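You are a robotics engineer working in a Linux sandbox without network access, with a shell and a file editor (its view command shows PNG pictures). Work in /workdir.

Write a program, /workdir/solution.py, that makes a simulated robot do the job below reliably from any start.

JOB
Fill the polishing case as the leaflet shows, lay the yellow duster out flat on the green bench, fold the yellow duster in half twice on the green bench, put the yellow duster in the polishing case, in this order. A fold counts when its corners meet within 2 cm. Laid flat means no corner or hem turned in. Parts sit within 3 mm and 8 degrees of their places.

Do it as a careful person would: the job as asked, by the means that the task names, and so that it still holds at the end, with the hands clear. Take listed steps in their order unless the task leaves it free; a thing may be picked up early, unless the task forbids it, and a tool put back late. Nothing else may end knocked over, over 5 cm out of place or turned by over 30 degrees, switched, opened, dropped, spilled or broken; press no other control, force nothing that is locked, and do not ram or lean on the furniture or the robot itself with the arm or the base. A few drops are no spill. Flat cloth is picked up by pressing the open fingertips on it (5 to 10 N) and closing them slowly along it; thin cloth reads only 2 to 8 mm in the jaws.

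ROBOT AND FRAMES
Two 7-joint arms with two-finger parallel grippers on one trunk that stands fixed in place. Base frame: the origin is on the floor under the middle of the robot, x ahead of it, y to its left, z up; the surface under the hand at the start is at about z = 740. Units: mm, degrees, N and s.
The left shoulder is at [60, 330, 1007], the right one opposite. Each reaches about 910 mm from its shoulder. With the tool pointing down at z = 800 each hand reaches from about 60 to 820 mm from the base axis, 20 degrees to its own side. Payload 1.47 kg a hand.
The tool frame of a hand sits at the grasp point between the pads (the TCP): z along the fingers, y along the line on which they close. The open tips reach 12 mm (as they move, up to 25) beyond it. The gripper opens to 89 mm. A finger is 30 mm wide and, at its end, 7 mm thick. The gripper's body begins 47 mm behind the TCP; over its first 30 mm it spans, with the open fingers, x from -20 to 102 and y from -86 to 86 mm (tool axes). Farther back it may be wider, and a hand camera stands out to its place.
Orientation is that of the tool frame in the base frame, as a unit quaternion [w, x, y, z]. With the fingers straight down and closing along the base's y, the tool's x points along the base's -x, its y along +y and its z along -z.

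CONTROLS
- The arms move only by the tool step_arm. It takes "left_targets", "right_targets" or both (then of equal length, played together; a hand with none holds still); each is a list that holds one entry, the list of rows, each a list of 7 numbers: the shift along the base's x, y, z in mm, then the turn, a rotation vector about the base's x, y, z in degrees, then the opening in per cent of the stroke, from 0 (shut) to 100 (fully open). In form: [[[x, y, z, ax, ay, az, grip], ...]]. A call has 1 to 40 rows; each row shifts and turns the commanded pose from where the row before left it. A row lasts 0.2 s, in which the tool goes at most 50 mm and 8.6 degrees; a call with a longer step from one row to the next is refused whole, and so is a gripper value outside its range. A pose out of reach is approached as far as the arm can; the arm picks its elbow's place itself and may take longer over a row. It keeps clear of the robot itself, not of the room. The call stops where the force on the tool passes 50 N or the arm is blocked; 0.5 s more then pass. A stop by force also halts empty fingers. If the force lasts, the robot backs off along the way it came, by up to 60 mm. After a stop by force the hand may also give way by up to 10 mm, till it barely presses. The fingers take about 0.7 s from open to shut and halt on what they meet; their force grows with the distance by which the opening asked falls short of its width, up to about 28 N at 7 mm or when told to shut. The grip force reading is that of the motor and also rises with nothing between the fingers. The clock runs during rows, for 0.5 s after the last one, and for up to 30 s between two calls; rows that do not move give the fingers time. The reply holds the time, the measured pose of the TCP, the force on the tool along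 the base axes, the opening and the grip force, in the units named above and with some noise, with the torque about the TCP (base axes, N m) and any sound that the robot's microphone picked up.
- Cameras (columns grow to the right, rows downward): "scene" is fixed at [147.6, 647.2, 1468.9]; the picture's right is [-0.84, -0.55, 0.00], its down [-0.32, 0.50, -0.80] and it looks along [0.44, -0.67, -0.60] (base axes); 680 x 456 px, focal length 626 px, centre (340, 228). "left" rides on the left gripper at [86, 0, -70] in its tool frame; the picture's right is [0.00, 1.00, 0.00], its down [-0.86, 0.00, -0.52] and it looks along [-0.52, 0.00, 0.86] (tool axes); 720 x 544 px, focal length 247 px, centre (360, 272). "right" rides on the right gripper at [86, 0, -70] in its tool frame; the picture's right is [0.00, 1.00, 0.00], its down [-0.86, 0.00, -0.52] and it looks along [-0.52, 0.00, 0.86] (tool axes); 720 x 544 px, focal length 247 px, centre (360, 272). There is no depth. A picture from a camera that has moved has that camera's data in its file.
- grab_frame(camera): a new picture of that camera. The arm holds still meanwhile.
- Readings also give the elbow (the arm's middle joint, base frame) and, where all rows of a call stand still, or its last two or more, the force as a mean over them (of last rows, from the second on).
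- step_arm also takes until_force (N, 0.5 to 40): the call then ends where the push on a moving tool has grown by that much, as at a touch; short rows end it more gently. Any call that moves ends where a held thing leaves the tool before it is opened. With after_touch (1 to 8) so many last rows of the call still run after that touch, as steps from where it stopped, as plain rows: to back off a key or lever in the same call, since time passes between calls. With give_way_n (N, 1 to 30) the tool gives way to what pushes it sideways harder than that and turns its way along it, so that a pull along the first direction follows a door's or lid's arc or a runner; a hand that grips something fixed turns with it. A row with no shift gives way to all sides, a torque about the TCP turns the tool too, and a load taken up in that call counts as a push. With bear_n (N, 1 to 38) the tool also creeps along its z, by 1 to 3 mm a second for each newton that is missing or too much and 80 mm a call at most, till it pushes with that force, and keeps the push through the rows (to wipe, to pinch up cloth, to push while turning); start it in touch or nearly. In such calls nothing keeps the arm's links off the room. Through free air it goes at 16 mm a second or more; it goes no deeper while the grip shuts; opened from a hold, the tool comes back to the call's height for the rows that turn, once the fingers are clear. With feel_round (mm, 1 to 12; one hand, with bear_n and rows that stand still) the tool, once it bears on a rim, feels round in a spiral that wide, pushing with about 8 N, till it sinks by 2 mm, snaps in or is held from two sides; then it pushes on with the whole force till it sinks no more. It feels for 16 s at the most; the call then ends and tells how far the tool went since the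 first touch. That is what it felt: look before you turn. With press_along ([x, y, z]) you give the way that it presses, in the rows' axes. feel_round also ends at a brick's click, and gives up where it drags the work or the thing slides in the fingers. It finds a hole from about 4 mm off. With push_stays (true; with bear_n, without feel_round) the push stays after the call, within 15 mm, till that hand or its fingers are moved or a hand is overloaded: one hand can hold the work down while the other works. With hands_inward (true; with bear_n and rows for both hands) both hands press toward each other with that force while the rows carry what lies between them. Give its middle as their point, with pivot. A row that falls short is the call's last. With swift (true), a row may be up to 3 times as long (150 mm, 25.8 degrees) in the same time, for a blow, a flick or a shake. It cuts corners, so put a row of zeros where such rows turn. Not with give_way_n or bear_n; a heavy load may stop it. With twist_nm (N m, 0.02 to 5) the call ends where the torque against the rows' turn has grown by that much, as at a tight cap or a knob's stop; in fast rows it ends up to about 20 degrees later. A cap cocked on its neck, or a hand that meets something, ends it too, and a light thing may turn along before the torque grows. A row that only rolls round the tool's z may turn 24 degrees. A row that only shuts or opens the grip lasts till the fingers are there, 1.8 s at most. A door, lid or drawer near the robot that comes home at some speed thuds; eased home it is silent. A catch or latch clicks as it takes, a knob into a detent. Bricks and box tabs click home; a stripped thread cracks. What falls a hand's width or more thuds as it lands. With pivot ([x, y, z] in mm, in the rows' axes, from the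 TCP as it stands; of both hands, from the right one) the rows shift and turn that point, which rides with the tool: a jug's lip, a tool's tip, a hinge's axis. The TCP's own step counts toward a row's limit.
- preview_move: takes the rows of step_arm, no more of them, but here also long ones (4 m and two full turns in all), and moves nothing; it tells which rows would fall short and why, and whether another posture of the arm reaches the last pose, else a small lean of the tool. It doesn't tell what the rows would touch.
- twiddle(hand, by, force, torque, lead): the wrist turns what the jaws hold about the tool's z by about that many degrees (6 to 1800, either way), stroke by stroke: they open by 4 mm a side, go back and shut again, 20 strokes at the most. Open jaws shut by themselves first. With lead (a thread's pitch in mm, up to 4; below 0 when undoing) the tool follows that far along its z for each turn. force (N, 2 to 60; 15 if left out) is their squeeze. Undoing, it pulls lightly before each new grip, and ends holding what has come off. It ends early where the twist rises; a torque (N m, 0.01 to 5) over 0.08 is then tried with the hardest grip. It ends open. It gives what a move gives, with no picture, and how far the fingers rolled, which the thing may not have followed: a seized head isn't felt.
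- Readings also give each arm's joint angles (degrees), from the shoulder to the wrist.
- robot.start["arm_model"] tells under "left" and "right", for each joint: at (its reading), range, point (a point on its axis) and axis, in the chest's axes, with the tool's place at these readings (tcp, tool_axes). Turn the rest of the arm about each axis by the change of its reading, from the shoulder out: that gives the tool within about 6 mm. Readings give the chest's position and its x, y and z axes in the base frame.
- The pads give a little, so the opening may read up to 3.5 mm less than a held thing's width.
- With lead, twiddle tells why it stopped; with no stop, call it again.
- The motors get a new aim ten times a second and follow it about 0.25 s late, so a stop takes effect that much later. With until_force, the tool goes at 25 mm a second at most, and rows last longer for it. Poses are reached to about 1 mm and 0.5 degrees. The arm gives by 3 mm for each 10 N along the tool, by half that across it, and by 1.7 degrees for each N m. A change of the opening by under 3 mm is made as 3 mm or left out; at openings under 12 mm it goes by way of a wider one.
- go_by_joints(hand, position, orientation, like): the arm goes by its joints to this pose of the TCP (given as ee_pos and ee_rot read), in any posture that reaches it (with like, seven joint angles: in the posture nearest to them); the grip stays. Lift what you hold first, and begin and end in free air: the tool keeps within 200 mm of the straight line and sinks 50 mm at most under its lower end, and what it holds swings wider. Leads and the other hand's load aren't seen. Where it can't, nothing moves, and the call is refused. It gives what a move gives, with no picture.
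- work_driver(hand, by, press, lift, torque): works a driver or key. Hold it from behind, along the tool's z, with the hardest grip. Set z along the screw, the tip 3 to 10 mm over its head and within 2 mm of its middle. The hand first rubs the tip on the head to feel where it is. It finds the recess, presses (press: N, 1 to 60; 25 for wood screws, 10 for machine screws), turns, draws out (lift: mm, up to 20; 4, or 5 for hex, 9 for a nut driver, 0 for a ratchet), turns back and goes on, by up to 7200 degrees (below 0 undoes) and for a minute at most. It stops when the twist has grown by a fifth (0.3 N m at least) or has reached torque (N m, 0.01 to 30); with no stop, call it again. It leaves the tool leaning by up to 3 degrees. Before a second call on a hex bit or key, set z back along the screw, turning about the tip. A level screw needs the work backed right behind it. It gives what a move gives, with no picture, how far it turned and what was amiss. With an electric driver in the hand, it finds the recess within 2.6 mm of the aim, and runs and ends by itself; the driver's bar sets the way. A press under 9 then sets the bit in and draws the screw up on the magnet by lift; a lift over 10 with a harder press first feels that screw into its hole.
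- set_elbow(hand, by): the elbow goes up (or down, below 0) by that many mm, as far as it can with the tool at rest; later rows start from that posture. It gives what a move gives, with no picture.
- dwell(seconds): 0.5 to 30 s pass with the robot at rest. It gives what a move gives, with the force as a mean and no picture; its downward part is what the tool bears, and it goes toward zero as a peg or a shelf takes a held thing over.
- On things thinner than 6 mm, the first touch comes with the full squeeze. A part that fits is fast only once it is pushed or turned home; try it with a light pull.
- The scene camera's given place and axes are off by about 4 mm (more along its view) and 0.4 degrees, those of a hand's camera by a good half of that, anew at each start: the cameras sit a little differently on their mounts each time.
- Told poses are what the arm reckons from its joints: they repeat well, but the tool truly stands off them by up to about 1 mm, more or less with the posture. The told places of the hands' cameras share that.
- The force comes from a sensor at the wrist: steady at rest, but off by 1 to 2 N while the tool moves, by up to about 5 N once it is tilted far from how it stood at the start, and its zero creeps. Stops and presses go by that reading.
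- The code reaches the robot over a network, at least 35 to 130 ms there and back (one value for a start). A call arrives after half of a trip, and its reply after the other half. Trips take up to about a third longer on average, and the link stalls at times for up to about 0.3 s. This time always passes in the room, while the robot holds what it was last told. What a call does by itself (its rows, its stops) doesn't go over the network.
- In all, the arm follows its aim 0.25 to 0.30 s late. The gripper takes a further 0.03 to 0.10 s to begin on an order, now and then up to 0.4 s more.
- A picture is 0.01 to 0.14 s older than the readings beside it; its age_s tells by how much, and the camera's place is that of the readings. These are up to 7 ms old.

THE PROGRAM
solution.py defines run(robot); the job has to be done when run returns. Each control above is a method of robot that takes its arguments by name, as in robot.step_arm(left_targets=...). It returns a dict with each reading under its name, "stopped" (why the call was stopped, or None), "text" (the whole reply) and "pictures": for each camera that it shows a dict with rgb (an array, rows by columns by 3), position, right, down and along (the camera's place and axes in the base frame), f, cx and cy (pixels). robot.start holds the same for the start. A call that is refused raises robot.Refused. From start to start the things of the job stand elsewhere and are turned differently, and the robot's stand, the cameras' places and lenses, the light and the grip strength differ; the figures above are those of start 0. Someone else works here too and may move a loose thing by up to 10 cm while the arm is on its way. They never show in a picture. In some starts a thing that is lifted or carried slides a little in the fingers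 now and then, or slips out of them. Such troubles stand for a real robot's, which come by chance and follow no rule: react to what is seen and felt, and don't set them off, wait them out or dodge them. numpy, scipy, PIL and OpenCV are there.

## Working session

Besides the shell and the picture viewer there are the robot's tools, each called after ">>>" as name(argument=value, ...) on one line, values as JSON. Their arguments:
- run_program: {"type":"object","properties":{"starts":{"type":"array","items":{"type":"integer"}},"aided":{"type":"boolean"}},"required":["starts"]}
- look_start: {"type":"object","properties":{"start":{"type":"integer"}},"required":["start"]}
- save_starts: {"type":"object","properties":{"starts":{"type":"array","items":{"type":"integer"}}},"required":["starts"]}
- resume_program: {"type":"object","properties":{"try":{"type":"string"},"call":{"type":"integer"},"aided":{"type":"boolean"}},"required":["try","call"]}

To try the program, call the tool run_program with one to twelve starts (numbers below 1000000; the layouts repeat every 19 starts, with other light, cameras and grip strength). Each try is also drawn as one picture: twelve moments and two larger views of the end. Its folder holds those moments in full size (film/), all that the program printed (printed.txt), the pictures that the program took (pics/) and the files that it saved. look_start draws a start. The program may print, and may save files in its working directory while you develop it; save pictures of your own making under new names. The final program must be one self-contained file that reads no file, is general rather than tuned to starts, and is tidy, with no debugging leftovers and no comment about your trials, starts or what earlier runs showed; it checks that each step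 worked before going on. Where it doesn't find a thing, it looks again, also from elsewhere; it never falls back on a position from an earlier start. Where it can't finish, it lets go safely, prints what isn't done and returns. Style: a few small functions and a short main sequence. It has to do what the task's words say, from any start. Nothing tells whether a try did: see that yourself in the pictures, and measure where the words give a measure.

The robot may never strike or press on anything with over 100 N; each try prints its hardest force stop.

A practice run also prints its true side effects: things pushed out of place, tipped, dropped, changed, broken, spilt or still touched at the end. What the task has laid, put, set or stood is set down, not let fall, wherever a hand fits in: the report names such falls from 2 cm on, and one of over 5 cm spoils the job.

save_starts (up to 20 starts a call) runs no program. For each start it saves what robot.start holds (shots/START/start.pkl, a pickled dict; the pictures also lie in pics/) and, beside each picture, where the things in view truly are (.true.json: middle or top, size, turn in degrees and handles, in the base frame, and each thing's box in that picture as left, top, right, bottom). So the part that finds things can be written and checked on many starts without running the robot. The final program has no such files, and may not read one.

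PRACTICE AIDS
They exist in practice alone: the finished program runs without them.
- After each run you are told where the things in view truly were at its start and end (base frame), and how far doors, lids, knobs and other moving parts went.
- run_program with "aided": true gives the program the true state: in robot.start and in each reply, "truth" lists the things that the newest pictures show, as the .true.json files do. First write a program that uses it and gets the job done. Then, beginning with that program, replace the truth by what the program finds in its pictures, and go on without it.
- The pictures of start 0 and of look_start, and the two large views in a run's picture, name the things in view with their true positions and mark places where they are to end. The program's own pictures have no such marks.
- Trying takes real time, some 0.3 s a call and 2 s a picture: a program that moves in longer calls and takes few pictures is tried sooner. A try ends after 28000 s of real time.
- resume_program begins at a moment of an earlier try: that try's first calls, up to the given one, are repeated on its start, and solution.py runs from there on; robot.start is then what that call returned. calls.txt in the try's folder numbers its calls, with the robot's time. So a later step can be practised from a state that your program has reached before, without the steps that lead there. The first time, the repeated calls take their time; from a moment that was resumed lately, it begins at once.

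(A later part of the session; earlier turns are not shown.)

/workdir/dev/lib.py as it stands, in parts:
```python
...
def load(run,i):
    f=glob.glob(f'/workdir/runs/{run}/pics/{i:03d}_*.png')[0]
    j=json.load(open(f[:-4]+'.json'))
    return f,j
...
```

View /workdir/runs/216_start410/film.png

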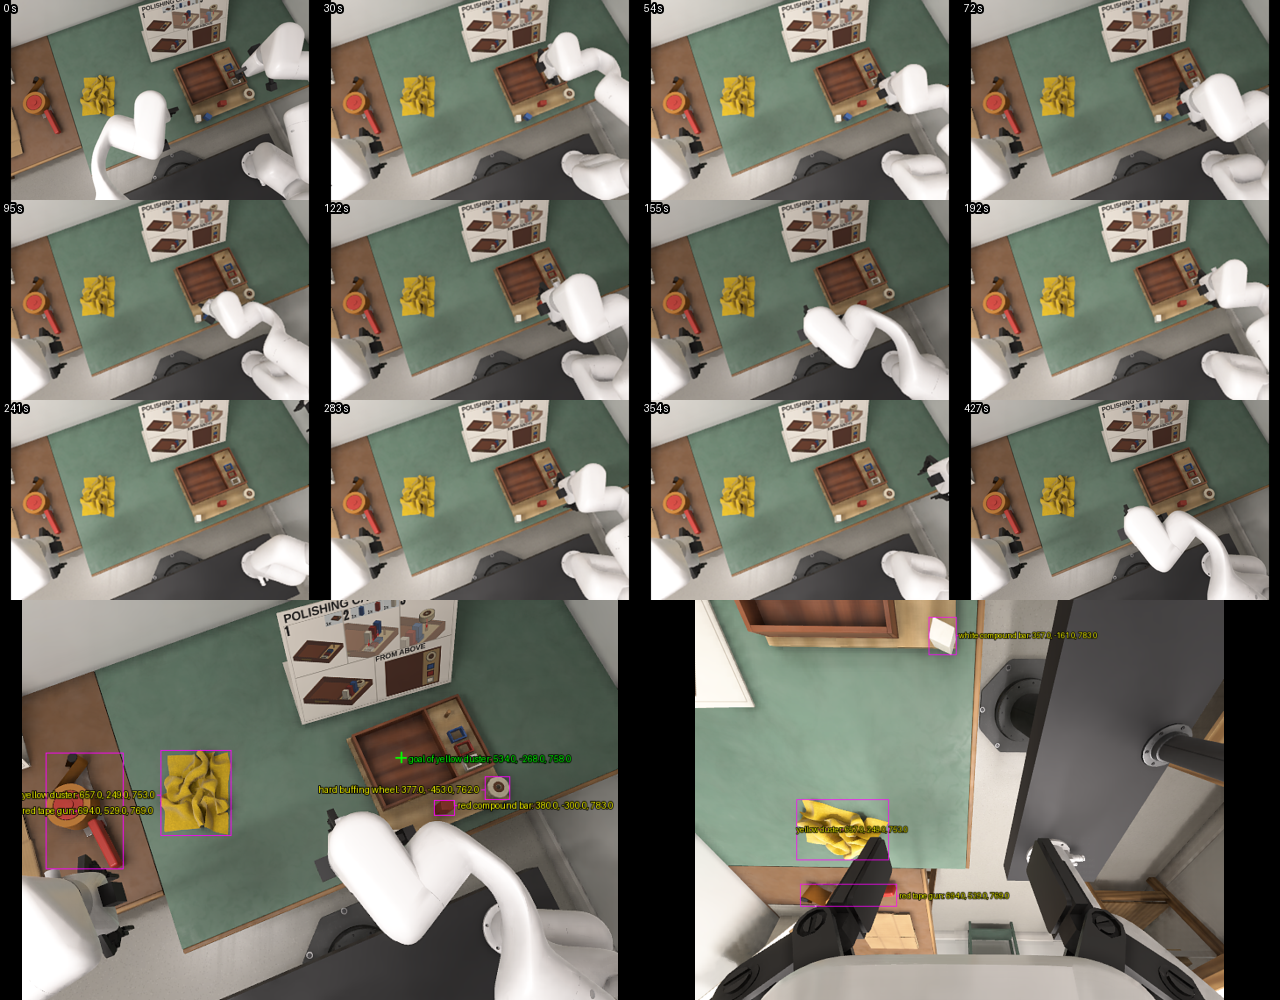

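```bash
cd /workdir; cat src/c_case.py src/e_main.py
```

```text
# ---------------------------------------------------------------- the case and its parts

RIM, INLAY, FLOOR = 784.0, 774.0, 758.0     # heights of the case's rim, the parts' inlay and the empty compartment
PLACES = {'blue': (4.5, 98), 'red': (-36, 98), 'white': (-76.5, 98), 'wheel': (62, 98)}
CASE = [rectangle((208, 300)), rectangle((196, 90), (0, 99)), rectangle((196, 192), (0, -48)),
        *[rectangle((32, 40), PLACES[name], -3) for name in ('blue', 'red', 'white')]]
UPRIGHT, WHEEL = (22, 30, 62), (54, 54, 20)
BAR_SIZES = [UPRIGHT, (62, 30, 22), (62, 22, 30)]
LEVELS = BENCH, BENCH + 12, INLAY, INLAY + 16       # bench, board, inlay, the sockets' tops
OVER = 880.0                    # fingertips at this height carry a part clear over the others


class Case:
    """The case's pose (x away from the robot, y to the right) and the x of the bench's front edge."""

    def __init__(self, rig):
        self.find(rig)
        spot = self.at(*PLACES['red'])
        views = [rig.look_from('right', spot, OVER, yaw) for yaw in (270, 90)]
        one, other = (fit([view], CASE, self.pose, (8, 8, 8, 1.5))[1] for view in views)
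        rig.calibrate('right', 270, one[:2], other[:2], (one[2] + other[2]) / 2 - RIM)
        self.pose = pose((one[:2] + other[:2]) / 2, RIM, other[3])
        note('calibrated', one, other, rig.camera_error['right'])

    def at(self, x, y):
        return place((x, y, 0), self.pose)[:2]

    def find(self, rig):
        def wood(x, y):
            return np.maximum(box(x, y, (208, 300)), -box(x, y, (196, 90), (0, 99)))

        for xy in (560, -270), (640, -350), (480, -100), (560, -500):
            view = rig.look_from('right', xy, 1120, 180)
            contrast, self.pose = match(view, {'brown': wood}, 200, (300, -600), (750, 50), RIM, 3, range(140, 221, 2))
            strength, self.pose = fit([view], CASE, self.pose, (14, 14, 0, 6))
            lane = grid(self.pose[:2] + (-400, 170), self.pose[:2] + (-100, 380), BENCH)
            beyond = np.median(view.sample(tint(view, 'green'), lane), axis=1) < 0.4
            note('case', contrast, strength, self.pose)
            if contrast > 0.4 and strength > 0.8 and beyond.any():
                self.front = lane[beyond][:, 0, 0].max()
                return
        raise Trouble('the case is not to be seen')

    def measure(self, rig, view):
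        """Take the case's pose anew from a close picture. False if the case had gone and had to be sought."""
        strength, found = fit([view], CASE, self.pose, (8, 8, 3, 2))
        note('measure', strength, found, found - self.pose)
        there = strength > 0.55 and np.linalg.norm(found[:2] - self.pose[:2]) < 6
        if there:
            self.pose = pose(found, RIM, found[3])
        else:
            self.find(rig)
        return there


class Part:
    """A bar or the wheel; its pose is that of its top face's middle."""

    def __init__(self, name, size, where):
        self.name, self.size, self.pose = name, size, where
        self.upright = size in (UPRIGHT, WHEEL)

    def top(self):
        if self.name == 'wheel':
            return [circle(27), circle(13.5)]
        return [rectangle(np.subtract(self.size[:2], 0.4))]

    def seat(self, case):
        return pose(case.at(*PLACES[self.name]), INLAY + self.size[2], case.pose[3])

    def seated(self, case):
        off = self.pose - self.seat(case)
        return self.upright and np.linalg.norm(off[:2]) < 3.5 and abs(off[2]) < (7 if self.size == WHEEL else 12.5)


def sight(view, name, low, high, step):
    """The likeliest place of a part within a box: (contrast, part)."""
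    found = []
    for size, base in itertools.product([WHEEL] if name == 'wheel' else BAR_SIZES, LEVELS):
        if name == 'wheel':
            marks, yaws = {'cream': ring(13.5, 27), 'brown': ring(6.5, 13.5)}, [180]
        else:
            marks, yaws = {name: lambda x, y: box(x, y, size)}, range(90, 270, 10)
        contrast, where = match(view, marks, 44, low, high, base + size[2], step, yaws)
        found.append((contrast, Part(name, size, where)))
    return max(found, key=lambda f: f[0] - 0.1 * f[1].upright)      # a lying bar's end looks like an upright one


def inspect(rig, case, name, xy):
    """Measure a part from straight above; None if it is not near xy."""
    low, high = np.maximum(xy - 65, (case.front + 8, -np.inf)), xy + 65
    for _ in range(3):
        view = rig.look_from('right', xy, OVER, 90)
        contrast, part = sight(view, name, low, high, 1)
        off, xy = np.linalg.norm(part.pose[:2] - xy), part.pose[:2]
        note('inspect', name, contrast, off, part.size)
        if contrast < 0.4:
            break
        if off < 9 and name == 'wheel':
            views = [view, rig.look_from('right', xy - (0, 80), OVER, 90)]
            _, top = fit(views, part.top(), part.pose, (5, 5, 16, 0, 28, 28))
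            slant = (place((0, 0, 10), top) - top[:3])[:2]
            part.upright = np.linalg.norm(slant) < 1.2
            part.pose = pose(top[:2] + slant * (not part.upright), top[2], heading(slant))
            return part
        if off < 9 and contrast > 0.56:
            _, part.pose = fit([view], part.top(), part.pose, (3, 3, 16, 8))
            return part
    return None


def survey(rig, case, names):
    """Look over the bench, from one place after another, until all these parts are found."""
    parts = {}
    for spot in (20, -230), (20, 20), (230, -200), (230, 60), (20, -420), (230, -420), (20, 220):
        x, y = np.add(spot, (case.front, case.pose[1]))
        view = rig.look_from('right', np.array([x, y]), 1040, 90)
        low, high = (case.front + 8, y - 110), (min(case.pose[0] + 98, x + 150), y + 230)
        for name in [n for n in names if n not in parts]:
            contrast, part = sight(view, name, low, high, 2)
            note('survey', name, contrast, part.pose)
            part = contrast > 0.3 and inspect(rig, case, name, part.pose[:2])
            if part:
                parts[name] = part
        if len(parts) == len(names):
            return parts
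    raise Trouble(f'not to be seen: {", ".join(n for n in names if n not in parts)}')


def best_grip(part, around):
    """The best grip: the hand's pose, the room round its fingers, and whether the part can go in when held so."""
    grips = []
    for spin in range(0, 360, 180 if not part.upright else 15 if part.name == 'wheel' else 90):
        width = part.size[1 if spin % 180 == 0 else 0]
        hold = offset(part.pose, (0, 0, min(26, 0.65 * part.size[2])), spin, width + 12)
        x, y, z = attitude(hold).inv().apply(around - hold[:3]).T
        room = np.max([np.abs(x) - 15, np.abs(y) - hold[6] / 2 - 7 + 0.35 * z, z], axis=0).min()
        roll = abs((hold[3] - heading(hold[:2] - SHOULDER['right'])) % 360 - 180)
        ready = part.upright and width == part.size[1]
        if roll < 155:
            grips.append((min(room, 8) + 7 * ready - roll / 100, hold, room, ready))
    return max(grips, key=lambda g: g[0])[1:]


def way_in(part, around, case):
    """How far the part can go away from the bench's edge without meeting anything."""
    x, y = (around[:, :2] - part.pose[:2]).T
    return max(0, np.min(x[(x > 0) & (np.abs(y) < 32)] - 34, initial=case.front + 90 - part.pose[0]))


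def draw_clear(rig, case, part, around):
    """Slide a lying part away from what leaves the fingers no room."""
    away = part.pose[:2] - around[:, :2]
    goal = part.pose[:2] + 30 * unit(np.sum(away / np.linalg.norm(away, axis=1, keepdims=True) ** 4, axis=0))
    goal[0] = max(goal[0], case.front + 45)
    shove(rig, 'right', pose(part.pose, part.pose[2] + 5, part.pose[3], gap=0), pose(goal, yaw=part.pose[3]))
    part.pose[:2] = goal


def take(rig, hold, inward=0.0):
    """Come in along the fingers, grip, and lift away from the bench's edge. Returns the hand's pose at the grip."""
    near = offset(hold, (0, 0, -34), gap=hold[6])
    rig.go('right', pose(near, OVER, near[3], gap=hold[6]), near, stay())
    if rig.go('right', hold, until_force=8):
        note('touched', rig.at('right') - hold)
        rig.go('right', offset(rig.at('right'), (0, 0, -2)))
    rig.go('right', stay(0), stay(), stay())
    gripped = rig.at('right')
    note('shut', rig.gap('right'))
    if abs(rig.gap('right') - (hold[6] - 12)) > 7:
        release(rig)
        raise Trouble('the fingers did not shut on the part')
    rig.go('right', *[pose(gripped[:2] + (x, 0), z, *gripped[3:6])
                      for x, z in ((0, gripped[2] + 8), (inward, gripped[2] + 20), (inward, OVER))])
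    if rig.gap('right') < 10:
        raise Trouble('the part has slipped')
    return gripped


def release(rig):
    rig.go('right', stay(rig.gap('right') + 12), stay())
    rig.rise(['right'], OVER)


def set_down(rig, spot, lean=0.0):
    """Lower what the hand holds till it touches the bench, and let go."""
    rig.rise(['right'], OVER)
    rig.go('right', pose(spot, OVER, 180, lean), pose(z=BENCH + 70, lean=lean), stay(), stay())
    rig.go('right', pose(z=BENCH + 3, lean=lean), until_force=4)
    note('set down', rig.at('right'))
    release(rig)


def stand_up(rig, spot, width):
    """Take the bar that lies at this spot slantwise by its near end, and swing it upright."""
    take(rig, pose(spot - (12, 0), BENCH + 14, 180, -50, gap=width + 12))
    set_down(rig, spot, 40)


def insert(rig, case, part, gripped):
    """Bring the held part over its place and push it home."""
    for _ in range(3):
        home = carried(gripped, part.pose, part.seat(case))
        rig.go('right', pose(home, OVER, *home[3:]))
        if case.measure(rig, rig.look('right')):
            break
    note('held', held_error(rig, part, gripped), rig.gap('right'))
    home = carried(gripped, part.pose, part.seat(case))
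    rig.go('right', pose(home, home[2] + (44 if part.name == 'wheel' else 28), *home[3:]), stay(), stay())
    rig.go('right', pose(home, home[2] - 9, *home[3:]), until_force=10)
    note('down', rig.at('right')[:3] - home[:3])
    if rig.at('right')[2] > home[2] + 6:
        rig.go('right', stay(), stay(), bear_n=12, feel_round=4)
        note('felt', rig.at('right')[:3] - home[:3])
    if rig.at('right')[2] > home[2] + 9 or rig.gap('right') < 10:
        raise Trouble('the part does not go in')
    release(rig)


def fit_part(rig, case, parts, name):
    """Bring one part to its place; after each go, look where it is."""
    clearing = np.array([max(case.front + 130, 410), min(case.pose[1] - 290, -580)])     # wide of the shoulder
    for _ in range(9):
        part = parts[name] = inspect(rig, case, name, parts[name].pose[:2]) or survey(rig, case, [name])[name]
        note(name, part.size, part.pose, part.pose[:3] - truth(name))
        if part.seated(case):
            return
        others = [place(p.top()[0], p.pose) for p in parts.values() if p is not part]
        around = np.vstack([place(np.vstack(CASE), case.pose), *others])
        hold, room, ready = best_grip(part, around)
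        note('grip', ready, room, hold)
        part.pose[3] = hold[3]
        try:
            if room < -1 and part.size != UPRIGHT:
                draw_clear(rig, case, part, around)
                continue
            gripped = take(rig, hold, way_in(part, around, case))
            if ready:
                insert(rig, case, part, gripped)
                part.pose = part.seat(case)
            else:
                part.pose[:2] = clearing
                set_down(rig, clearing)
                if part.size not in (UPRIGHT, WHEEL):
                    stand_up(rig, clearing, part.size[1])
                    park(rig, 'right')
        except Trouble as e:
            note('TROUBLE', e)
            if rig.asked['right'] == 0 and rig.gap('right') > 10:
                part.pose[:2] = clearing
                set_down(rig, clearing)
            park(rig, 'right')
    raise Trouble(f'the {name} part is not in its place')


def fill_case(rig, case):
    parts = survey(rig, case, PLACES)
    for name in [*PLACES] * 2:      # the second round finds what a later part has disturbed
        fit_part(rig, case, parts, name)



# ---------------------------------------------------------------- the job

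def let_go(rig):
    """Lower whatever is still held, open the hands and take them clear."""
    for hand in HANDS:
        try:
            if rig.asked[hand] == 0 and rig.gap(hand) > 1:
                rig.go(hand, pose(z=BENCH + 12, lean=KEEP, tilt=KEEP), until_force=4)
            rig.go(hand, stay(rig.gap(hand) + 25), stay())
            rig.rise([hand], 940)
        except (Trouble, rig.robot.Refused):
            continue


def attempt(step, rig, *things):
    """Do a step that checks itself, and begin it anew where it goes wrong."""
    for _ in range(3):
        try:
            return step(rig, *things)
        except (Trouble, rig.robot.Refused) as e:
            note('TROUBLE', e)
            let_go(rig)
            for hand in HANDS:
                park(rig, hand)
    return step(rig, *things)


def run(robot):
    rig = Rig(robot)
    steps = ['fill the case', 'lay the duster flat', 'fold it twice', 'put it in the case']
    try:
        for hand in HANDS:
            rig.unwind(hand, REST[hand])
        case = attempt(Case, rig)
        attempt(fill_case, rig, case)
        steps.pop(0)
        site = Site(rig, case)
        park(rig, 'right')
        lay_flat(rig, site)
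        steps.pop(0)
        attempt(fold_first, rig, site)
        attempt(fold_second, rig, site)
        steps.pop(0)
        case.measure(rig, rig.look_from('right', case.at(*PLACES['red']), OVER, 90))
        park(rig, 'right')
        attempt(take_packet, rig, site)
        put_in_case(rig, case)
        check_in_case(rig, case)
        park(rig, 'right')
    except (Trouble, robot.Refused) as trouble:
        let_go(rig)
        print(f'Not done: {", ".join(steps)} ({trouble})')
```

```bash
cd /workdir; sed -n 62,95p runs/216_start410/calls.txt | cut -c1-200 | tr '\n' ';'; echo; ls runs/216_start410/; cat dev/lp.py; python3 - <<'E'
import cv2,glob,json,numpy as np
d='runs/216_start410/pics/'
fs=[f for f in sorted(glob.glob(d+'*right.png'))]
print([f[-13:-10] for f in fs][:30])
sel=fs[14:20]
ims=[cv2.resize(cv2.imread(f),(540,408)) for f in sel]
for f in sel:
    j=json.load(open(f[:-4]+'.json')); print(f[-13:], j.get('position'))
cv2.imwrite('dev/b.png',np.vstack([np.hstack(ims[:3]),np.hstack(ims[3:])]))
E
python3 dev/lp.py 216_402 12 4 0.55
```

```text
62 92.2 s grab_frame;63 95.4 s step_arm;64 97.4 s step_arm;65 98.9 s step_arm;66 100.4 s step_arm;67 101.0 s step_arm;68 101.9 s step_arm;69 104.4 s step_arm;70 105.3 s go_by_joints;71 106.2 s step_arm;72 109.8 s step_arm;73 111.1 s step_arm;74 111.2 s grab_frame;75 113.3 s step_arm;76 116.0 s step_arm;77 117.2 s step_arm;78 117.4 s grab_frame;79 118.7 s step_arm;80 121.0 s step_arm;81 122.3 s step_arm;82 122.4 s grab_frame;83 123.7 s step_arm;84 126.2 s step_arm;85 127.4 s step_arm;86 127.6 s grab_frame;87 128.9 s step_arm;88 131.2 s step_arm;89 132.5 s step_arm;90 132.6 s grab_frame;91 134.9 s step_arm;92 136.5 s step_arm;93 137.8 s step_arm;94 138.0 s grab_frame;95 139.4 s step_arm;
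calls.txt
film
film.png
pics
printed.txt
solution.py
# last N pictures of a run: lp.py run N cols scale [crop]
import cv2,glob,numpy as np,sys
d=sys.argv[1].replace('_','_start'); fs=[f for f in sorted(glob.glob(f'runs/{d}/pics/*.png')) if '/000_' not in f]
sel=eval(sys.argv[2]); fs=fs[-sel:] if isinstance(sel,int) else [fs[i] for i in sel]
cols=int(sys.argv[3]); sc=float(sys.argv[4]); crop=eval(sys.argv[5]) if len(sys.argv)>5 else (0,456,20,700)
ims=[]
for f in fs:
    im=cv2.imread(f); im=cv2.copyMakeBorder(im,0,544-im.shape[0],0,720-im.shape[1],0)
    im=np.ascontiguousarray(im[crop[0]:crop[1],crop[2]:crop[3]]); im=cv2.resize(im,None,fx=sc,fy=sc,interpolation=cv2.INTER_AREA if sc<1 else cv2.INTER_CUBIC)
    cv2.putText(im,f.split('/')[-1][:5],(5,14),0,0.5,(0,0,255),1); ims.append(im)
while len(ims)%cols: ims.append(ims[0]*0)
cv2.imwrite('dev/a.png',np.vstack([np.hstack(ims[i:i+cols]) for i in range(0,len(ims),cols)]))
['000', '008', '013', '018', '023', '028', '033', '038', '043', '047', '052', '057', '062', '067', '071', '076', '091', '096', '101', '105', '110', '115', '120', '124', '129', '145', '149', '154', '158', '163']
071_right.png [358.2, -160.0, 975.1]
076_right.png [349.6, -205.3, 974.2]
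091_right.png [349.7, -205.3, 974.5]
096_right.png [328.8, -544.6, 1134.2]
101_right.png [329.6, -294.0, 1134.5]
105_right.png [539.0, -514.0, 1134.6]
```

View /workdir/dev/b.png

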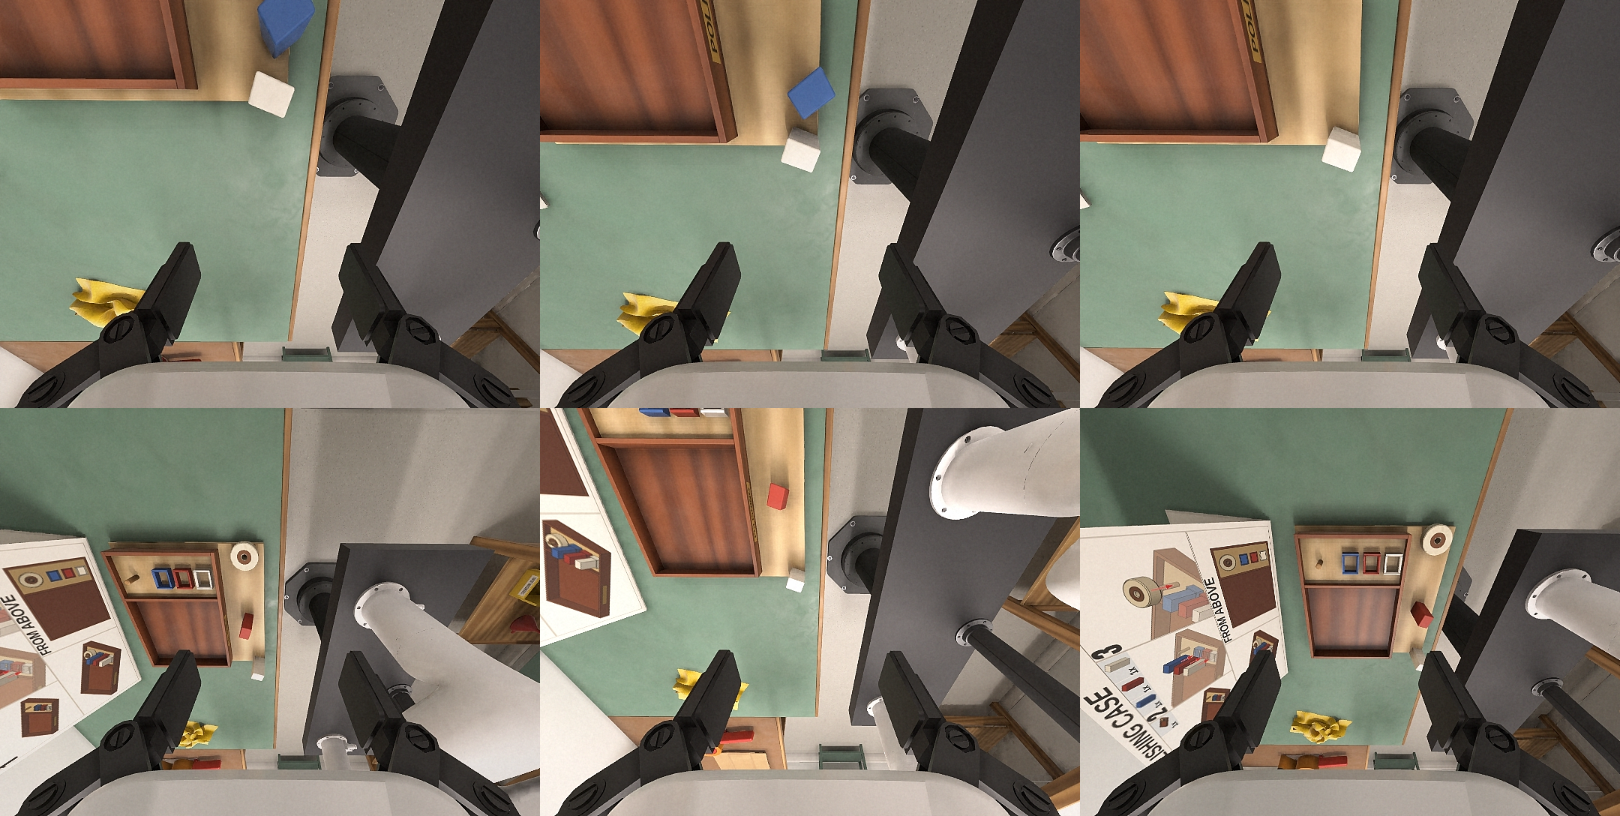

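View /workdir/dev/a.png

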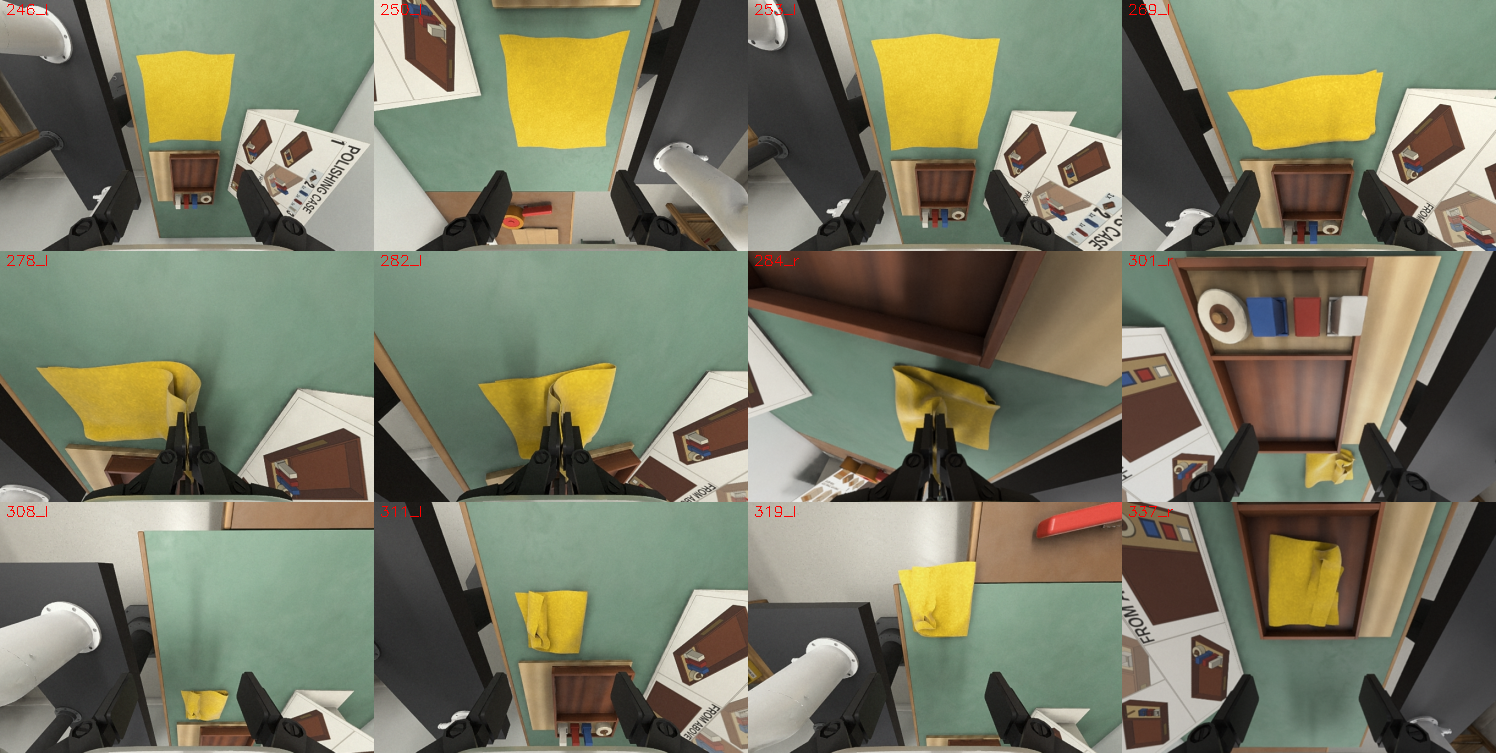

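```bash
cd /workdir; ls -t dev | head -12; python3 - <<'E'
import cv2,glob,numpy as np
rows=[]
for s in (403,405,406,407):
    fs=[f for f in sorted(glob.glob(f'runs/216_start{s}/pics/*.png')) if '/000_' not in f]
    print(s,[f.split('/')[-1][:5] for f in fs[-18:]])
    ims=[]
    for i,c in ((-9,(80,300,170,520)),(-8,(130,350,130,480)),(-7,(130,350,150,500)),(-3,(110,330,150,500)),(-1,(40,260,200,550))):
        im=cv2.imread(fs[i])[c[0]:c[1],c[2]:c[3]].copy(); cv2.putText(im,f'{s} '+fs[i].split('/')[-1][:5],(5,14),0,0.5,(0,0,255),1); ims.append(im)
    rows.append(np.hstack(ims))
cv2.imwrite('dev/a.png',np.vstack(rows))
E
```

```text
a.png
b.png
src_e
final_e.py
e62.py
e61.py
e60.pkl
e60.txt
e60.py
e59.py
e58.py
a_215_395.png
403 ['244_l', '252_l', '263_l', '274_l', '277_l', '280_l', '283_l', '287_l', '302_l', '316_l', '319_l', '321_r', '338_r', '346_l', '350_l', '353_l', '361_l', '378_r']
405 ['247_l', '258_l', '262_l', '265_l', '268_l', '271_l', '287_l', '315_l', '323_l', '332_l', '335_l', '337_r', '354_r', '362_l', '366_l', '369_l', '377_l', '394_r']
406 ['383_l', '386_l', '408_l', '411_l', '422_l', '432_l', '436_l', '439_l', '454_l', '463_l', '466_l', '468_r', '485_r', '492_l', '496_l', '499_l', '507_l', '524_r']
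407 ['307_l', '314_l', '325_l', '336_l', '346_l', '350_l', '353_l', '356_l', '359_l', '374_l', '388_l', '391_l', '393_r', '410_r', '418_l', '421_l', '428_l', '445_r']
```

View /workdir/dev/a.png

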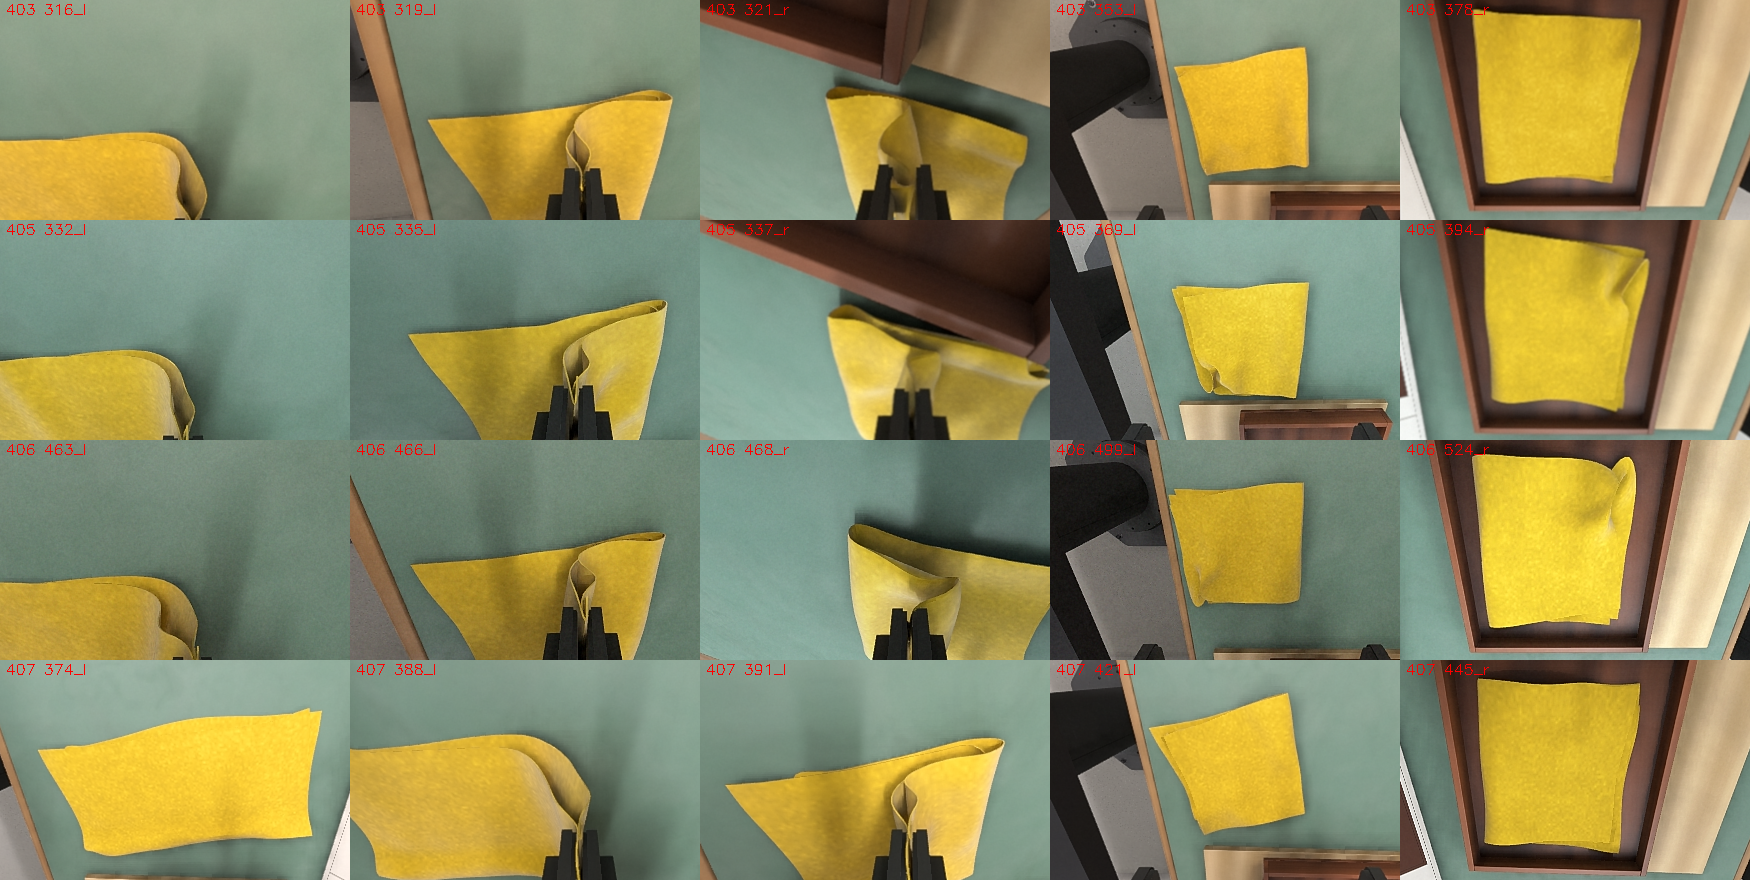

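```bash
cd /workdir; cat dev/e60.txt; cat dev/e60.py; cat dev/e62.py; diff dev/final_d.py dev/final_e.py; ls dev/final_*; diff dev/final_b.py dev/final_d.py
```

```text
205 [319, -6, -21, -1, 309, 314, 152, -10, -2, 2, 79, 82, 6, -3, 0, 0, -12, 3, -6, 0] 4.0
205 [320, -9, -10, 0, 306, 302, 150, -9, -2, 2, 76, 83, 4, 0, 2, 2, -10, 2, -6, -3] 4.1
205 [321, -11, -17, -7, 313, 315, 151, -13, -3, 0, 79, 81, 5, -1, 5, -4, -10, 7, -6, -2] 3.6
205 [322, 3, -1, 0, 307, 311, 156, -11, 2, 7, 97, 82, 6, -2, -5, -3, -9, 2, -5, 4] 11.5
205 [323, -4, -7, 4, 302, 301, 151, -9, -1, 2, 71, 84, 5, -2, 1, -4, -8, 1, -9, 6] 2.0
205 [324, -11, -6, -6, 307, 308, 151, -11, -1, 3, 78, 82, 5, -1, -16, 0, -11, 3, -4, 4] 3.6
205 [326, -6, -9, -3, 307, 308, 151, -11, -3, 0, 79, 82, 6, 0, -6, -6, -9, 3, -4, 2] 3.5
205 [327, -10, -10, -5, 310, 307, 153, -10, -1, 2, 77, 83, 4, -1, -4, -5, -11, 1, -4, 3] 3.6
205 [328, -7, -15, 2, 312, 311, 154, -11, -1, 1, 76, 82, 5, -2, 2, -2, -12, 1, -4, 1] 4.1
205 [329, -6, -18, 5, 308, 313, 150, -11, -3, 0, 79, 88, 5, 3, -8, -6, -9, 6, -3, 4] 3.6
205 [330, 6, -1, 4, 312, 315, 155, -13, -2, 0, 80, 88, 7, 1, 3, -6, -10, 2, -4, 1] 3.5
206 [332, -8, -15, 3, 309, 309, 156, -10, 2, 8, 80, 79, 5, -3, 12, -8, -9, 4, -1, 3] 3.7
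206 [333, -3, -8, 1, 308, 312, 154, -12, 0, 5, 102, 84, 7, 1, -1, -8, -10, 4, -3, 2] 11.5
206 [334, -5, -21, -2, 310, 314, 152, -10, -2, 1, 76, 86, 5, -1, -8, 1, -10, 5, -6, 1] 4.0
206 [335, 8, 2, 4, 309, 315, 154, -9, 1, 7, 77, 82, 7, 0, 12, -6, -8, 5, -7, 8] 2.1
206 [336, 7, -1, 0, 303, 308, 151, -10, -1, 1, 102, 81, 5, 3, -3, -10, -10, 4, -6, 4] 11.9
206 [337, -5, -23, -3, 309, 311, 151, -10, -3, 1, 76, 88, 6, 2, -4, -9, -11, 7, -8, 3] 3.7
206 [338, 6, 2, 4, 308, 310, 156, -10, 3, 8, 102, 80, 6, -1, 1, -8, -11, 1, -5, 4] 11.2
206 [339, 3, 6, 2, 313, 312, 152, -11, -1, 2, 99, 82, 5, 0, 2, -14, -12, 3, -7, 2] 12.0
206 [340, -11, -3, -9, 308, 305, 152, -7, -2, 1, 79, 80, 5, -3, -1, -6, -13, 3, -6, 1] 3.5
206 [341, 4, -1, 1, 304, 308, 151, -11, -1, 1, 75, 82, 6, 1, -3, -10, -6, 7, -4, 3] 1.5
206 [342, 2, 1, -2, 305, 308, 152, -12, -1, 2, 81, 79, 5, -4, -4, -8, -7, 2, -8, 1] 4.8
207 [343, 7, -3, 0, 310, 312, 152, -10, -3, 1, 80, 82, 7, 0, -4, -4, -11, 4, -8, 0] nan
207 [344, -7, -8, -3, 307, 307, 151, -12, -1, 2, 102, 84, 6, 0, 9, -10, -14, 2, -2, 3] nan
207 [348, -2, -18, 7, 309, 315, 154, -10, 3, 9, 73, 87, 8, -1, -4, -8, -10, 5, -6, 10] nan
207 [349, -5, -9, 3, 305, 306, 150, -12, -2, 1, 82, 84, 6, -1, 6, -1, -11, 5, -5, 3] nan
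207 [350, 5, -11, -2, 307, 311, 152, -11, -1, 3, 99, 81, 6, 0, -10, -9, -8, 8, -4, 4] nan
207 [351, -5, -19, 3, 306, 312, 152, -11, -2, 1, 78, 84, 6, 0, -2, -2, -9, 5, 0, 8] nan
207 [352, 0, -6, 5, 307, 306, 154, -8, 3, 8, 76, 78, 6, -2, 2, -12, -10, 2, -5, 7] nan
212 [353, -6, -14, -2, 311, 315, 152, -9, -2, 1, 78, 75, 7, -1, -2, -12, -10, 2, -3, 0] nan
212 [354, -3, -15, 3, 307, 311, 151, -11, -1, 2, 80, 81, 6, -3, -2, -2, -9, 4, -4, 2] nan
212 [355, 9, -4, 3, 309, 312, 151, -9, -3, 1, 84, 80, 6, -5, -2, 3, -10, 7, -6, 1] nan
212 [356, -8, -21, -2, 309, 312, 152, -10, -2, 2, 80, 82, 6, -1, 2, -4, -12, 1, -5, 2] nan
212 [357, -7, -10, 1, 306, 306, 152, -9, 1, 7, 81, 82, 6, 0, -2, -2, -10, 1, -7, 2] nan
212 [358, 5, -7, -2, 307, 311, 155, -9, 5, 9, 78, 78, 8, -1, -6, -15, -12, 4, -5, 4] nan
212 [359, -7, -14, -1, 308, 307, 153, -10, -1, 2, 79, 83, 5, -3, -1, -1, -12, 3, -2, 3] nan
212 [360, -8, -19, 0, 307, 312, 150, -11, -3, 0, 101, 82, 5, 3, 6, -10, -8, 1, -3, 2] nan
212 [361, -4, -19, 8, 313, 313, 155, -11, -2, 2, 81, 85, 6, -1, 1, -10, -9, 2, -5, 1] nan
212 [362, -6, -17, -4, 306, 313, 151, -12, -1, 3, 74, 81, 6, -3, -16, -2, -7, 9, -4, 6] nan
212 [364, -3, -15, 6, 307, 311, 150, -11, -2, 0, 96, 81, 8, -2, 8, -5, -9, 6, -2, 0] nan
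212 [365, -6, -23, 6, 308, 311, 156, -8, 5, 10, 74, 75, 8, -6, 3, -9, -12, 6, 4, 6] nan
213 [367, -10, -11, -5, 304, 308, 148, -12, -3, 0, 78, 79, 4, 0, -12, 2, -8, 11, -5, 4] nan
213 [368, 8, -2, 8, 311, 309, 153, -10, -2, 1, 75, 84, 5, 2, 0, -12, -12, 5, -7, 1] nan
213 [369, -5, -18, 1, 309, 312, 153, -10, -2, 1, 80, 81, 7, -1, -4, -8, -8, 11, -3, 2] nan
213 [370, 8, -9, 5, 307, 312, 157, -13, 4, 4, 97, 80, 7, -2, 2, -2, -7, 13, -6, 4] nan
213 [371, -10, -11, -4, 310, 312, 151, -13, -4, 0, 73, 87, 6, 1, 12, 0, -6, 5, -1, 1] nan
213 [373, 4, -4, 0, 309, 312, 156, -9, 2, 8, 102, 80, 7, -3, -6, -14, -7, 10, -9, 0] nan
213 [374, 9, -14, 0, 310, 310, 151, -6, -3, 2, 73, 76, 5, 4, 6, -15, -18, 1, -6, -3] nan
213 [377, 10, 7, 3, 302, 295, 147, -3, -1, -3, 107, 82, 10, 0, 4, -4, -9, 4, -6, 2] nan
213 [378, -8, -22, -5, 309, 308, 152, -8, -1, 2, 80, 81, 5, -1, -2, -8, -7, 7, -5, 0] nan
213 [379, -2, -14, 4, 304, 309, 153, -9, 2, 7, 98, 83, 6, -3, -2, -12, -10, 8, -3, 3] nan
214 [382, 4, -5, 3, 307, 309, 151, -9, -1, 2, 80, 82, 5, -1, -5, 0, -11, 5, -7, 2] nan
214 [383, -5, -17, 6, 306, 311, 150, -10, -2, 1, 79, 79, 5, -1, 0, 3, -9, 13, -3, 1] nan
214 [384, 9, -3, 9, 310, 311, 155, -9, 1, 9, 79, 86, 9, -3, 2, -5, -12, 1, -5, 1] nan
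214 [385, -6, -14, 7, 307, 308, 155, -9, 2, 10, 99, 81, 6, 0, 12, -12, -10, 5, -2, 4] nan
214 [387, -4, -14, 1, 308, 316, 152, -13, -2, 1, 95, 85, 6, 1, 1, -4, -9, 6, -5, 3] nan
214 [388, -10, -13, -4, 306, 303, 147, -6, -1, 1, 76, 80, 7, 0, 9, 0, -9, 5, -11, 10] nan
214 [389, -6, -10, 2, 308, 307, 154, -9, 1, 9, 98, 83, 6, 1, 8, -2, -9, 3, 0, 0] nan
214 [390, -12, -4, -6, 308, 305, 148, -10, -3, 0, 75, 84, 4, 1, 2, 0, -12, 0, -5, 5] nan
214 [391, 6, -8, 3, 304, 309, 157, -15, 4, 2, 97, 80, 10, 0, -12, 0, -5, 14, -11, 2] nan
215 [381, -2, -15, -5, 309, 313, 151, -8, -3, 0, 75, 76, 8, 0, -4, -12, -14, 4, -3, -3] nan
215 [386, -4, -8, 3, 310, 310, 155, -11, -1, 6, 103, 85, 5, -5, 2, -7, -9, 3, -4, 3] nan
215 [392, 8, -7, -5, 313, 313, 150, -7, -2, 3, 101, 78, 8, -2, -1, -9, -17, 5, -5, 5] nan
215 [393, -10, -18, -3, 301, 305, 151, -8, 1, 9, 78, 84, 6, -5, 2, 4, -10, 5, -5, 4] nan
215 [394, 6, -2, 3, 307, 312, 159, -12, 6, 8, 79, 83, 8, -1, 4, -8, -7, 16, -4, 10] nan
215 [395, -2, -16, 5, 302, 306, 146, -9, 0, 2, 81, 86, 21, -3, -6, -8, -12, 1, -6, 3] nan
215 [396, -9, -19, 0, 310, 313, 154, -9, 2, 9, 78, 81, 6, 1, 6, -8, -9, 9, -16, 3] nan
215 [397, -2, -17, -5, 316, 311, 148, -4, -3, 3, 77, 77, 7, -1, -8, -6, -19, 4, -6, -1] nan
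215 [398, -7, -14, 1, 301, 307, 154, -9, 4, 7, 97, 77, 6, -4, 8, -22, -5, 6, -2, 1] nan
215 [399, -6, -12, 6, 309, 306, 149, -11, -3, 0, 79, 81, 4, -3, 10, -8, -11, 3, -2, 0] nan
215 [400, -2, -15, 9, 308, 307, 151, -10, -2, 0, 80, 84, 6, -1, 9, -13, -12, 1, -4, 1] nan
215 [401, -9, -25, 2, 305, 307, 152, -8, -1, 2, 74, 83, 5, -4, 6, -2, -12, 3, -4, 0] nan
src=open('dev/e55.py').read()
exec(src.split('R=[]')[0])
U.update({381:[[523,-236],[537,-240],[535,-247],[532,-250]],392:[[461,-37],[478,-42],[473,-49],[468,-44]],393:[[512,-146],[522,-151],[518,-145],[513,-141]],394:[[413,-89],[420,-105],[414,-108],[410,-98]],395:[[455,-195],[467,-196],[470,-203],[464,-200]],396:[[371,-142],[380,-151],[378,-154],[362,-151]],397:[[401,-92],[420,-96],[421,-97],[415,-98]],398:[[415,-28],[420,-34],[411,-51],[409,-50]],399:[[466,-133],[477,-136],[462,-141],[460,-141]],400:[[536,-232],[548,-233],[535,-244],[531,-243]],401:[[466,-146],[478,-149],[468,-147],[464,-147]],386:[[421,-83],[430,-86],[426,-91],[422,-88]]})
def gap(v):
    u,w=v.pixels(v.tip).round().astype(int)
    g=v.rgb[w+25:w+45,u-60:u+61].max(2); dark=(g<g.min(1).mean()+0.35*(np.percentile(g,90)-g.min(1).mean())).mean(0)>0.5
    l,_=ndimage.label(dark); runs=sorted([np.flatnonzero(l==k) for k in range(1,l.max()+1)],key=len)[-2:]
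    c=np.concatenate(runs); return c.max()-c.min()
R=[]
for d in sorted(glob.glob('runs/20[567]_*')+glob.glob('runs/21[2345]_*')):
    s=int(d[-3:]); c=U.get(s)
    if d in('runs/214_start386','runs/213_start381'): continue
    pg=np.nan
    try: PP=list(map(json.loads,open(d+'/probes.txt')))
    except Exception: PP=[]
    if c is None:
        try: c=[p for p in PP if p[0]=='case'][-1][1]
        except Exception: continue
    for p in PP:
        if p[0]=='b': pg=p[4][1]
    c=np.array(c,float)[:,:2]
    fs=sorted(f for f in glob.glob(d+'/pics/*.png') if '/000_' not in f)
    J=[json.load(open(f.replace('.png','.json'))) for f in fs]
    i=[i for i,(f,j) in enumerate(zip(fs,J)) if 'right' in f and j['position'][2]<880 and j['along'][1]>0.6 and abs(j['right'][2])>0.2][-1]
    k=[m for m in range(i) if 'left' in fs[m] and abs(J[m]['position'][2]-1040)<4][-1]
    cal=[m for m in range(i) if 'left' in fs[m] and abs(J[m]['position'][2]-1140)<4][-2:]
    one,other=(duster_patch(V(fs[m]),(200,-110),(1000,600))[0].mean(0) for m in cal)
    err=attitude(pose(yaw=90)).inv().apply(np.append((one-other)/2,0))
    patch,_=duster_patch(V(fs[k],err),(200,-130),(900,400)); corners=corners_of(patch)
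    way = unit(corners[3] - corners[2]); across = left_of(way)
    width = (edge_along(patch, corners[2] + way * 30, across) - corners[2]) @ across
    lanes = {'left': 25, 'right': width - 22}
    far = {h: edge_along(patch, corners[2] + across * lanes[h], -way, 15) for h in HANDS}
    near = {h: edge_along(patch, corners[3] + across * lanes[h], way) for h in HANDS}
    vs={'left':V(fs[i-1],err),'right':V(fs[i])}
    seen = {h: duster_patch(vs[h], near[h] - 70, near[h] + 70)[0] for h in HANDS}
    side = (edge_along(seen['left'], near['left'] - way * 15, -across) - near['left']) @ across + 25
    on = [(edge_along(seen[h], near[h], way) - near[h]) @ way for h in HANDS]
    L=[np.linalg.norm(far[h]-near[h]) for h in HANDS]
    skew=(far['right']-far['left'])@way
    bow=(edge_along(patch,corners[2]+way*50+across*20,-across,6)-corners[2])@across
    gain={'205':1,'206':1.4}.get(d[5:8],1.3); bias={'207':3,'212':3,'214':3,'215':2}.get(d[5:8],0)
    e=c[2:].mean(0)-c[:2].mean(0)
    R.append([s,*on,side,*L,width,skew,bow,(corners[2]-far['left'])@way,gap(vs['right']),gap(vs['left']),heading(-way),err[0],-e[0]-(gain-1.3)*on[0],e[1]-bias,*(c[0]-c[1]),*(c[3]-c[2])]); print(d[5:8],np.round(R[-1]).astype(int).tolist(),pg)
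R=np.array(R); pickle.dump(R,open('dev/e60.pkl','wb'))
import pickle,numpy as np
R=pickle.load(open('dev/e60.pkl','rb')); rng=np.random.default_rng(0); N=30000
def spread(f):
    a,b,s=f[:,:2],f[:,2:4],f[:,4:]
    P=np.stack([a/2,-a/2,s-b/2,s+b/2],1); return np.hypot(np.linalg.norm(P[:,:,None]-P[:,None],axis=-1).max((1,2)),4)
for name,al in (('now',R[:,14]),('corr',R[:,14]+0.15*R[:,1]-0.6*R[:,3])):
    F=np.c_[R[:,16:20],-al,R[:,15]]; print(name,F.mean(0).round(1),F.std(0).round(1))
    S=F[rng.integers(len(F),size=N)]; S=F.mean(0)+(S-F.mean(0))*0.95+rng.normal(size=(N,6))*F.std(0)*0.35
    for by in (2,3,4,5,6):
        print(by,['%d: %.3f/%.3f'%(lg,(spread(S+sh)<20).mean(),((spread(S+sh)<20)&(spread(S+sh+[0.7,2.2,0.7,-.5,.9,5.9])<20)).mean()) for lg in (-1,0,1,2,3) for sh in [np.array([0,0,0,0,-lg,by])]])
569a570
> SKEW = 4.0          # it is turned this much at the bench's end, so that its loose corners stand out least
770c771
<     across, gain = left_of(way), {'left': 1.3, 'right': 1.0}
---
>     across, gain = left_of(way), {'left': 1.45, 'right': 1.0}
776a778
>     onward['left'] -= 0.6 * sideways + 1        # an end that has swung aside looks further on than it is
815c817
<     near.update(follow_near_end(rig, near, way, lanes['left'] - 2))
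---
>     near.update(follow_near_end(rig, near, way, lanes['left'] - 4))
849c851
<         if np.linalg.norm(edge - goal) < slack + 3 and abs(heading(out) - 90) < slack:
---
>         if np.linalg.norm(edge - goal) < slack + 3 and abs(heading(out) - 90 - SKEW) < slack:
851c853,854
<         shove(rig, 'left', pose(edge - 62 * out, BENCH, heading(-out), gap=70), pose(goal - (0, 62), yaw=270))
---
>         end = pose(goal - 62 * toward(90 + SKEW), yaw=270 + SKEW)
>         shove(rig, 'left', pose(edge - 62 * out, BENCH, heading(-out), gap=70), end)
864c867
<     edge = hang_over(rig, site, corner + (73, 38))
---
>     edge = hang_over(rig, site, corner + (73, 37))
882c885
<         return slanted(case.at(5 - OFF_MIDDLE, -48 - left), FLOOR + height, 42, gap, case.pose[3])
---
>         return slanted(case.at(5 - OFF_MIDDLE, -48 - left), FLOOR + height, 42, gap, case.pose[3] - SKEW)
dev/final_a.py
dev/final_b.py
dev/final_c.py
dev/final_d.py
dev/final_e.py
387c387
<         return self.upright and np.linalg.norm(off[:2]) < 3.5 and abs(off[2]) < 7
---
>         return self.upright and np.linalg.norm(off[:2]) < 3.5 and abs(off[2]) < (7 if self.size == WHEEL else 12.5)
521c521
<     if rig.at('right')[2] > home[2] + 6 or rig.gap('right') < 10:
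---
>     if rig.at('right')[2] > home[2] + 9 or rig.gap('right') < 10:
749a750,761
> def find_strip(rig, site):
>     """The silhouette of the duster folded once. If it has been pushed away, it is first drawn back smooth."""
>     patch = find_duster(rig, site, site.strip, 300)
>     stray = patch[:, 0].mean() - site.strip[0]
>     if stray > 20:
>         end = patch[patch[:, 0] < patch[:, 0].min() + 80].mean(0)
>         shove(rig, 'left', pose(end, BENCH, 180, gap=70), pose(end - (stray, 0), yaw=180))
>         patch = find_duster(rig, site, site.strip, 300)
>     check_size(patch, SIDE, SIDE / 2)
>     return patch
> 
> 
770,771c782
<     patch = find_duster(rig, site, site.strip, 300)
<     check_size(patch, SIDE, SIDE / 2)
---
>     patch = find_strip(rig, site)
797c808
<     if not (1 < rig.gap('left') < 9 and 1 < rig.gap('right') < 13.5) or layer_left_behind(rig.look('left')):
---
>     if not (1 < rig.gap('left') < 9 and 1 < rig.gap('right') < 14.5) or layer_left_behind(rig.look('left')):
804c815
<     near.update(follow_near_end(rig, near, way, lanes['left'] - 3))
---
>     near.update(follow_near_end(rig, near, way, lanes['left'] - 2))
914c925
<         except Trouble:
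---
>         except (Trouble, rig.robot.Refused):
```

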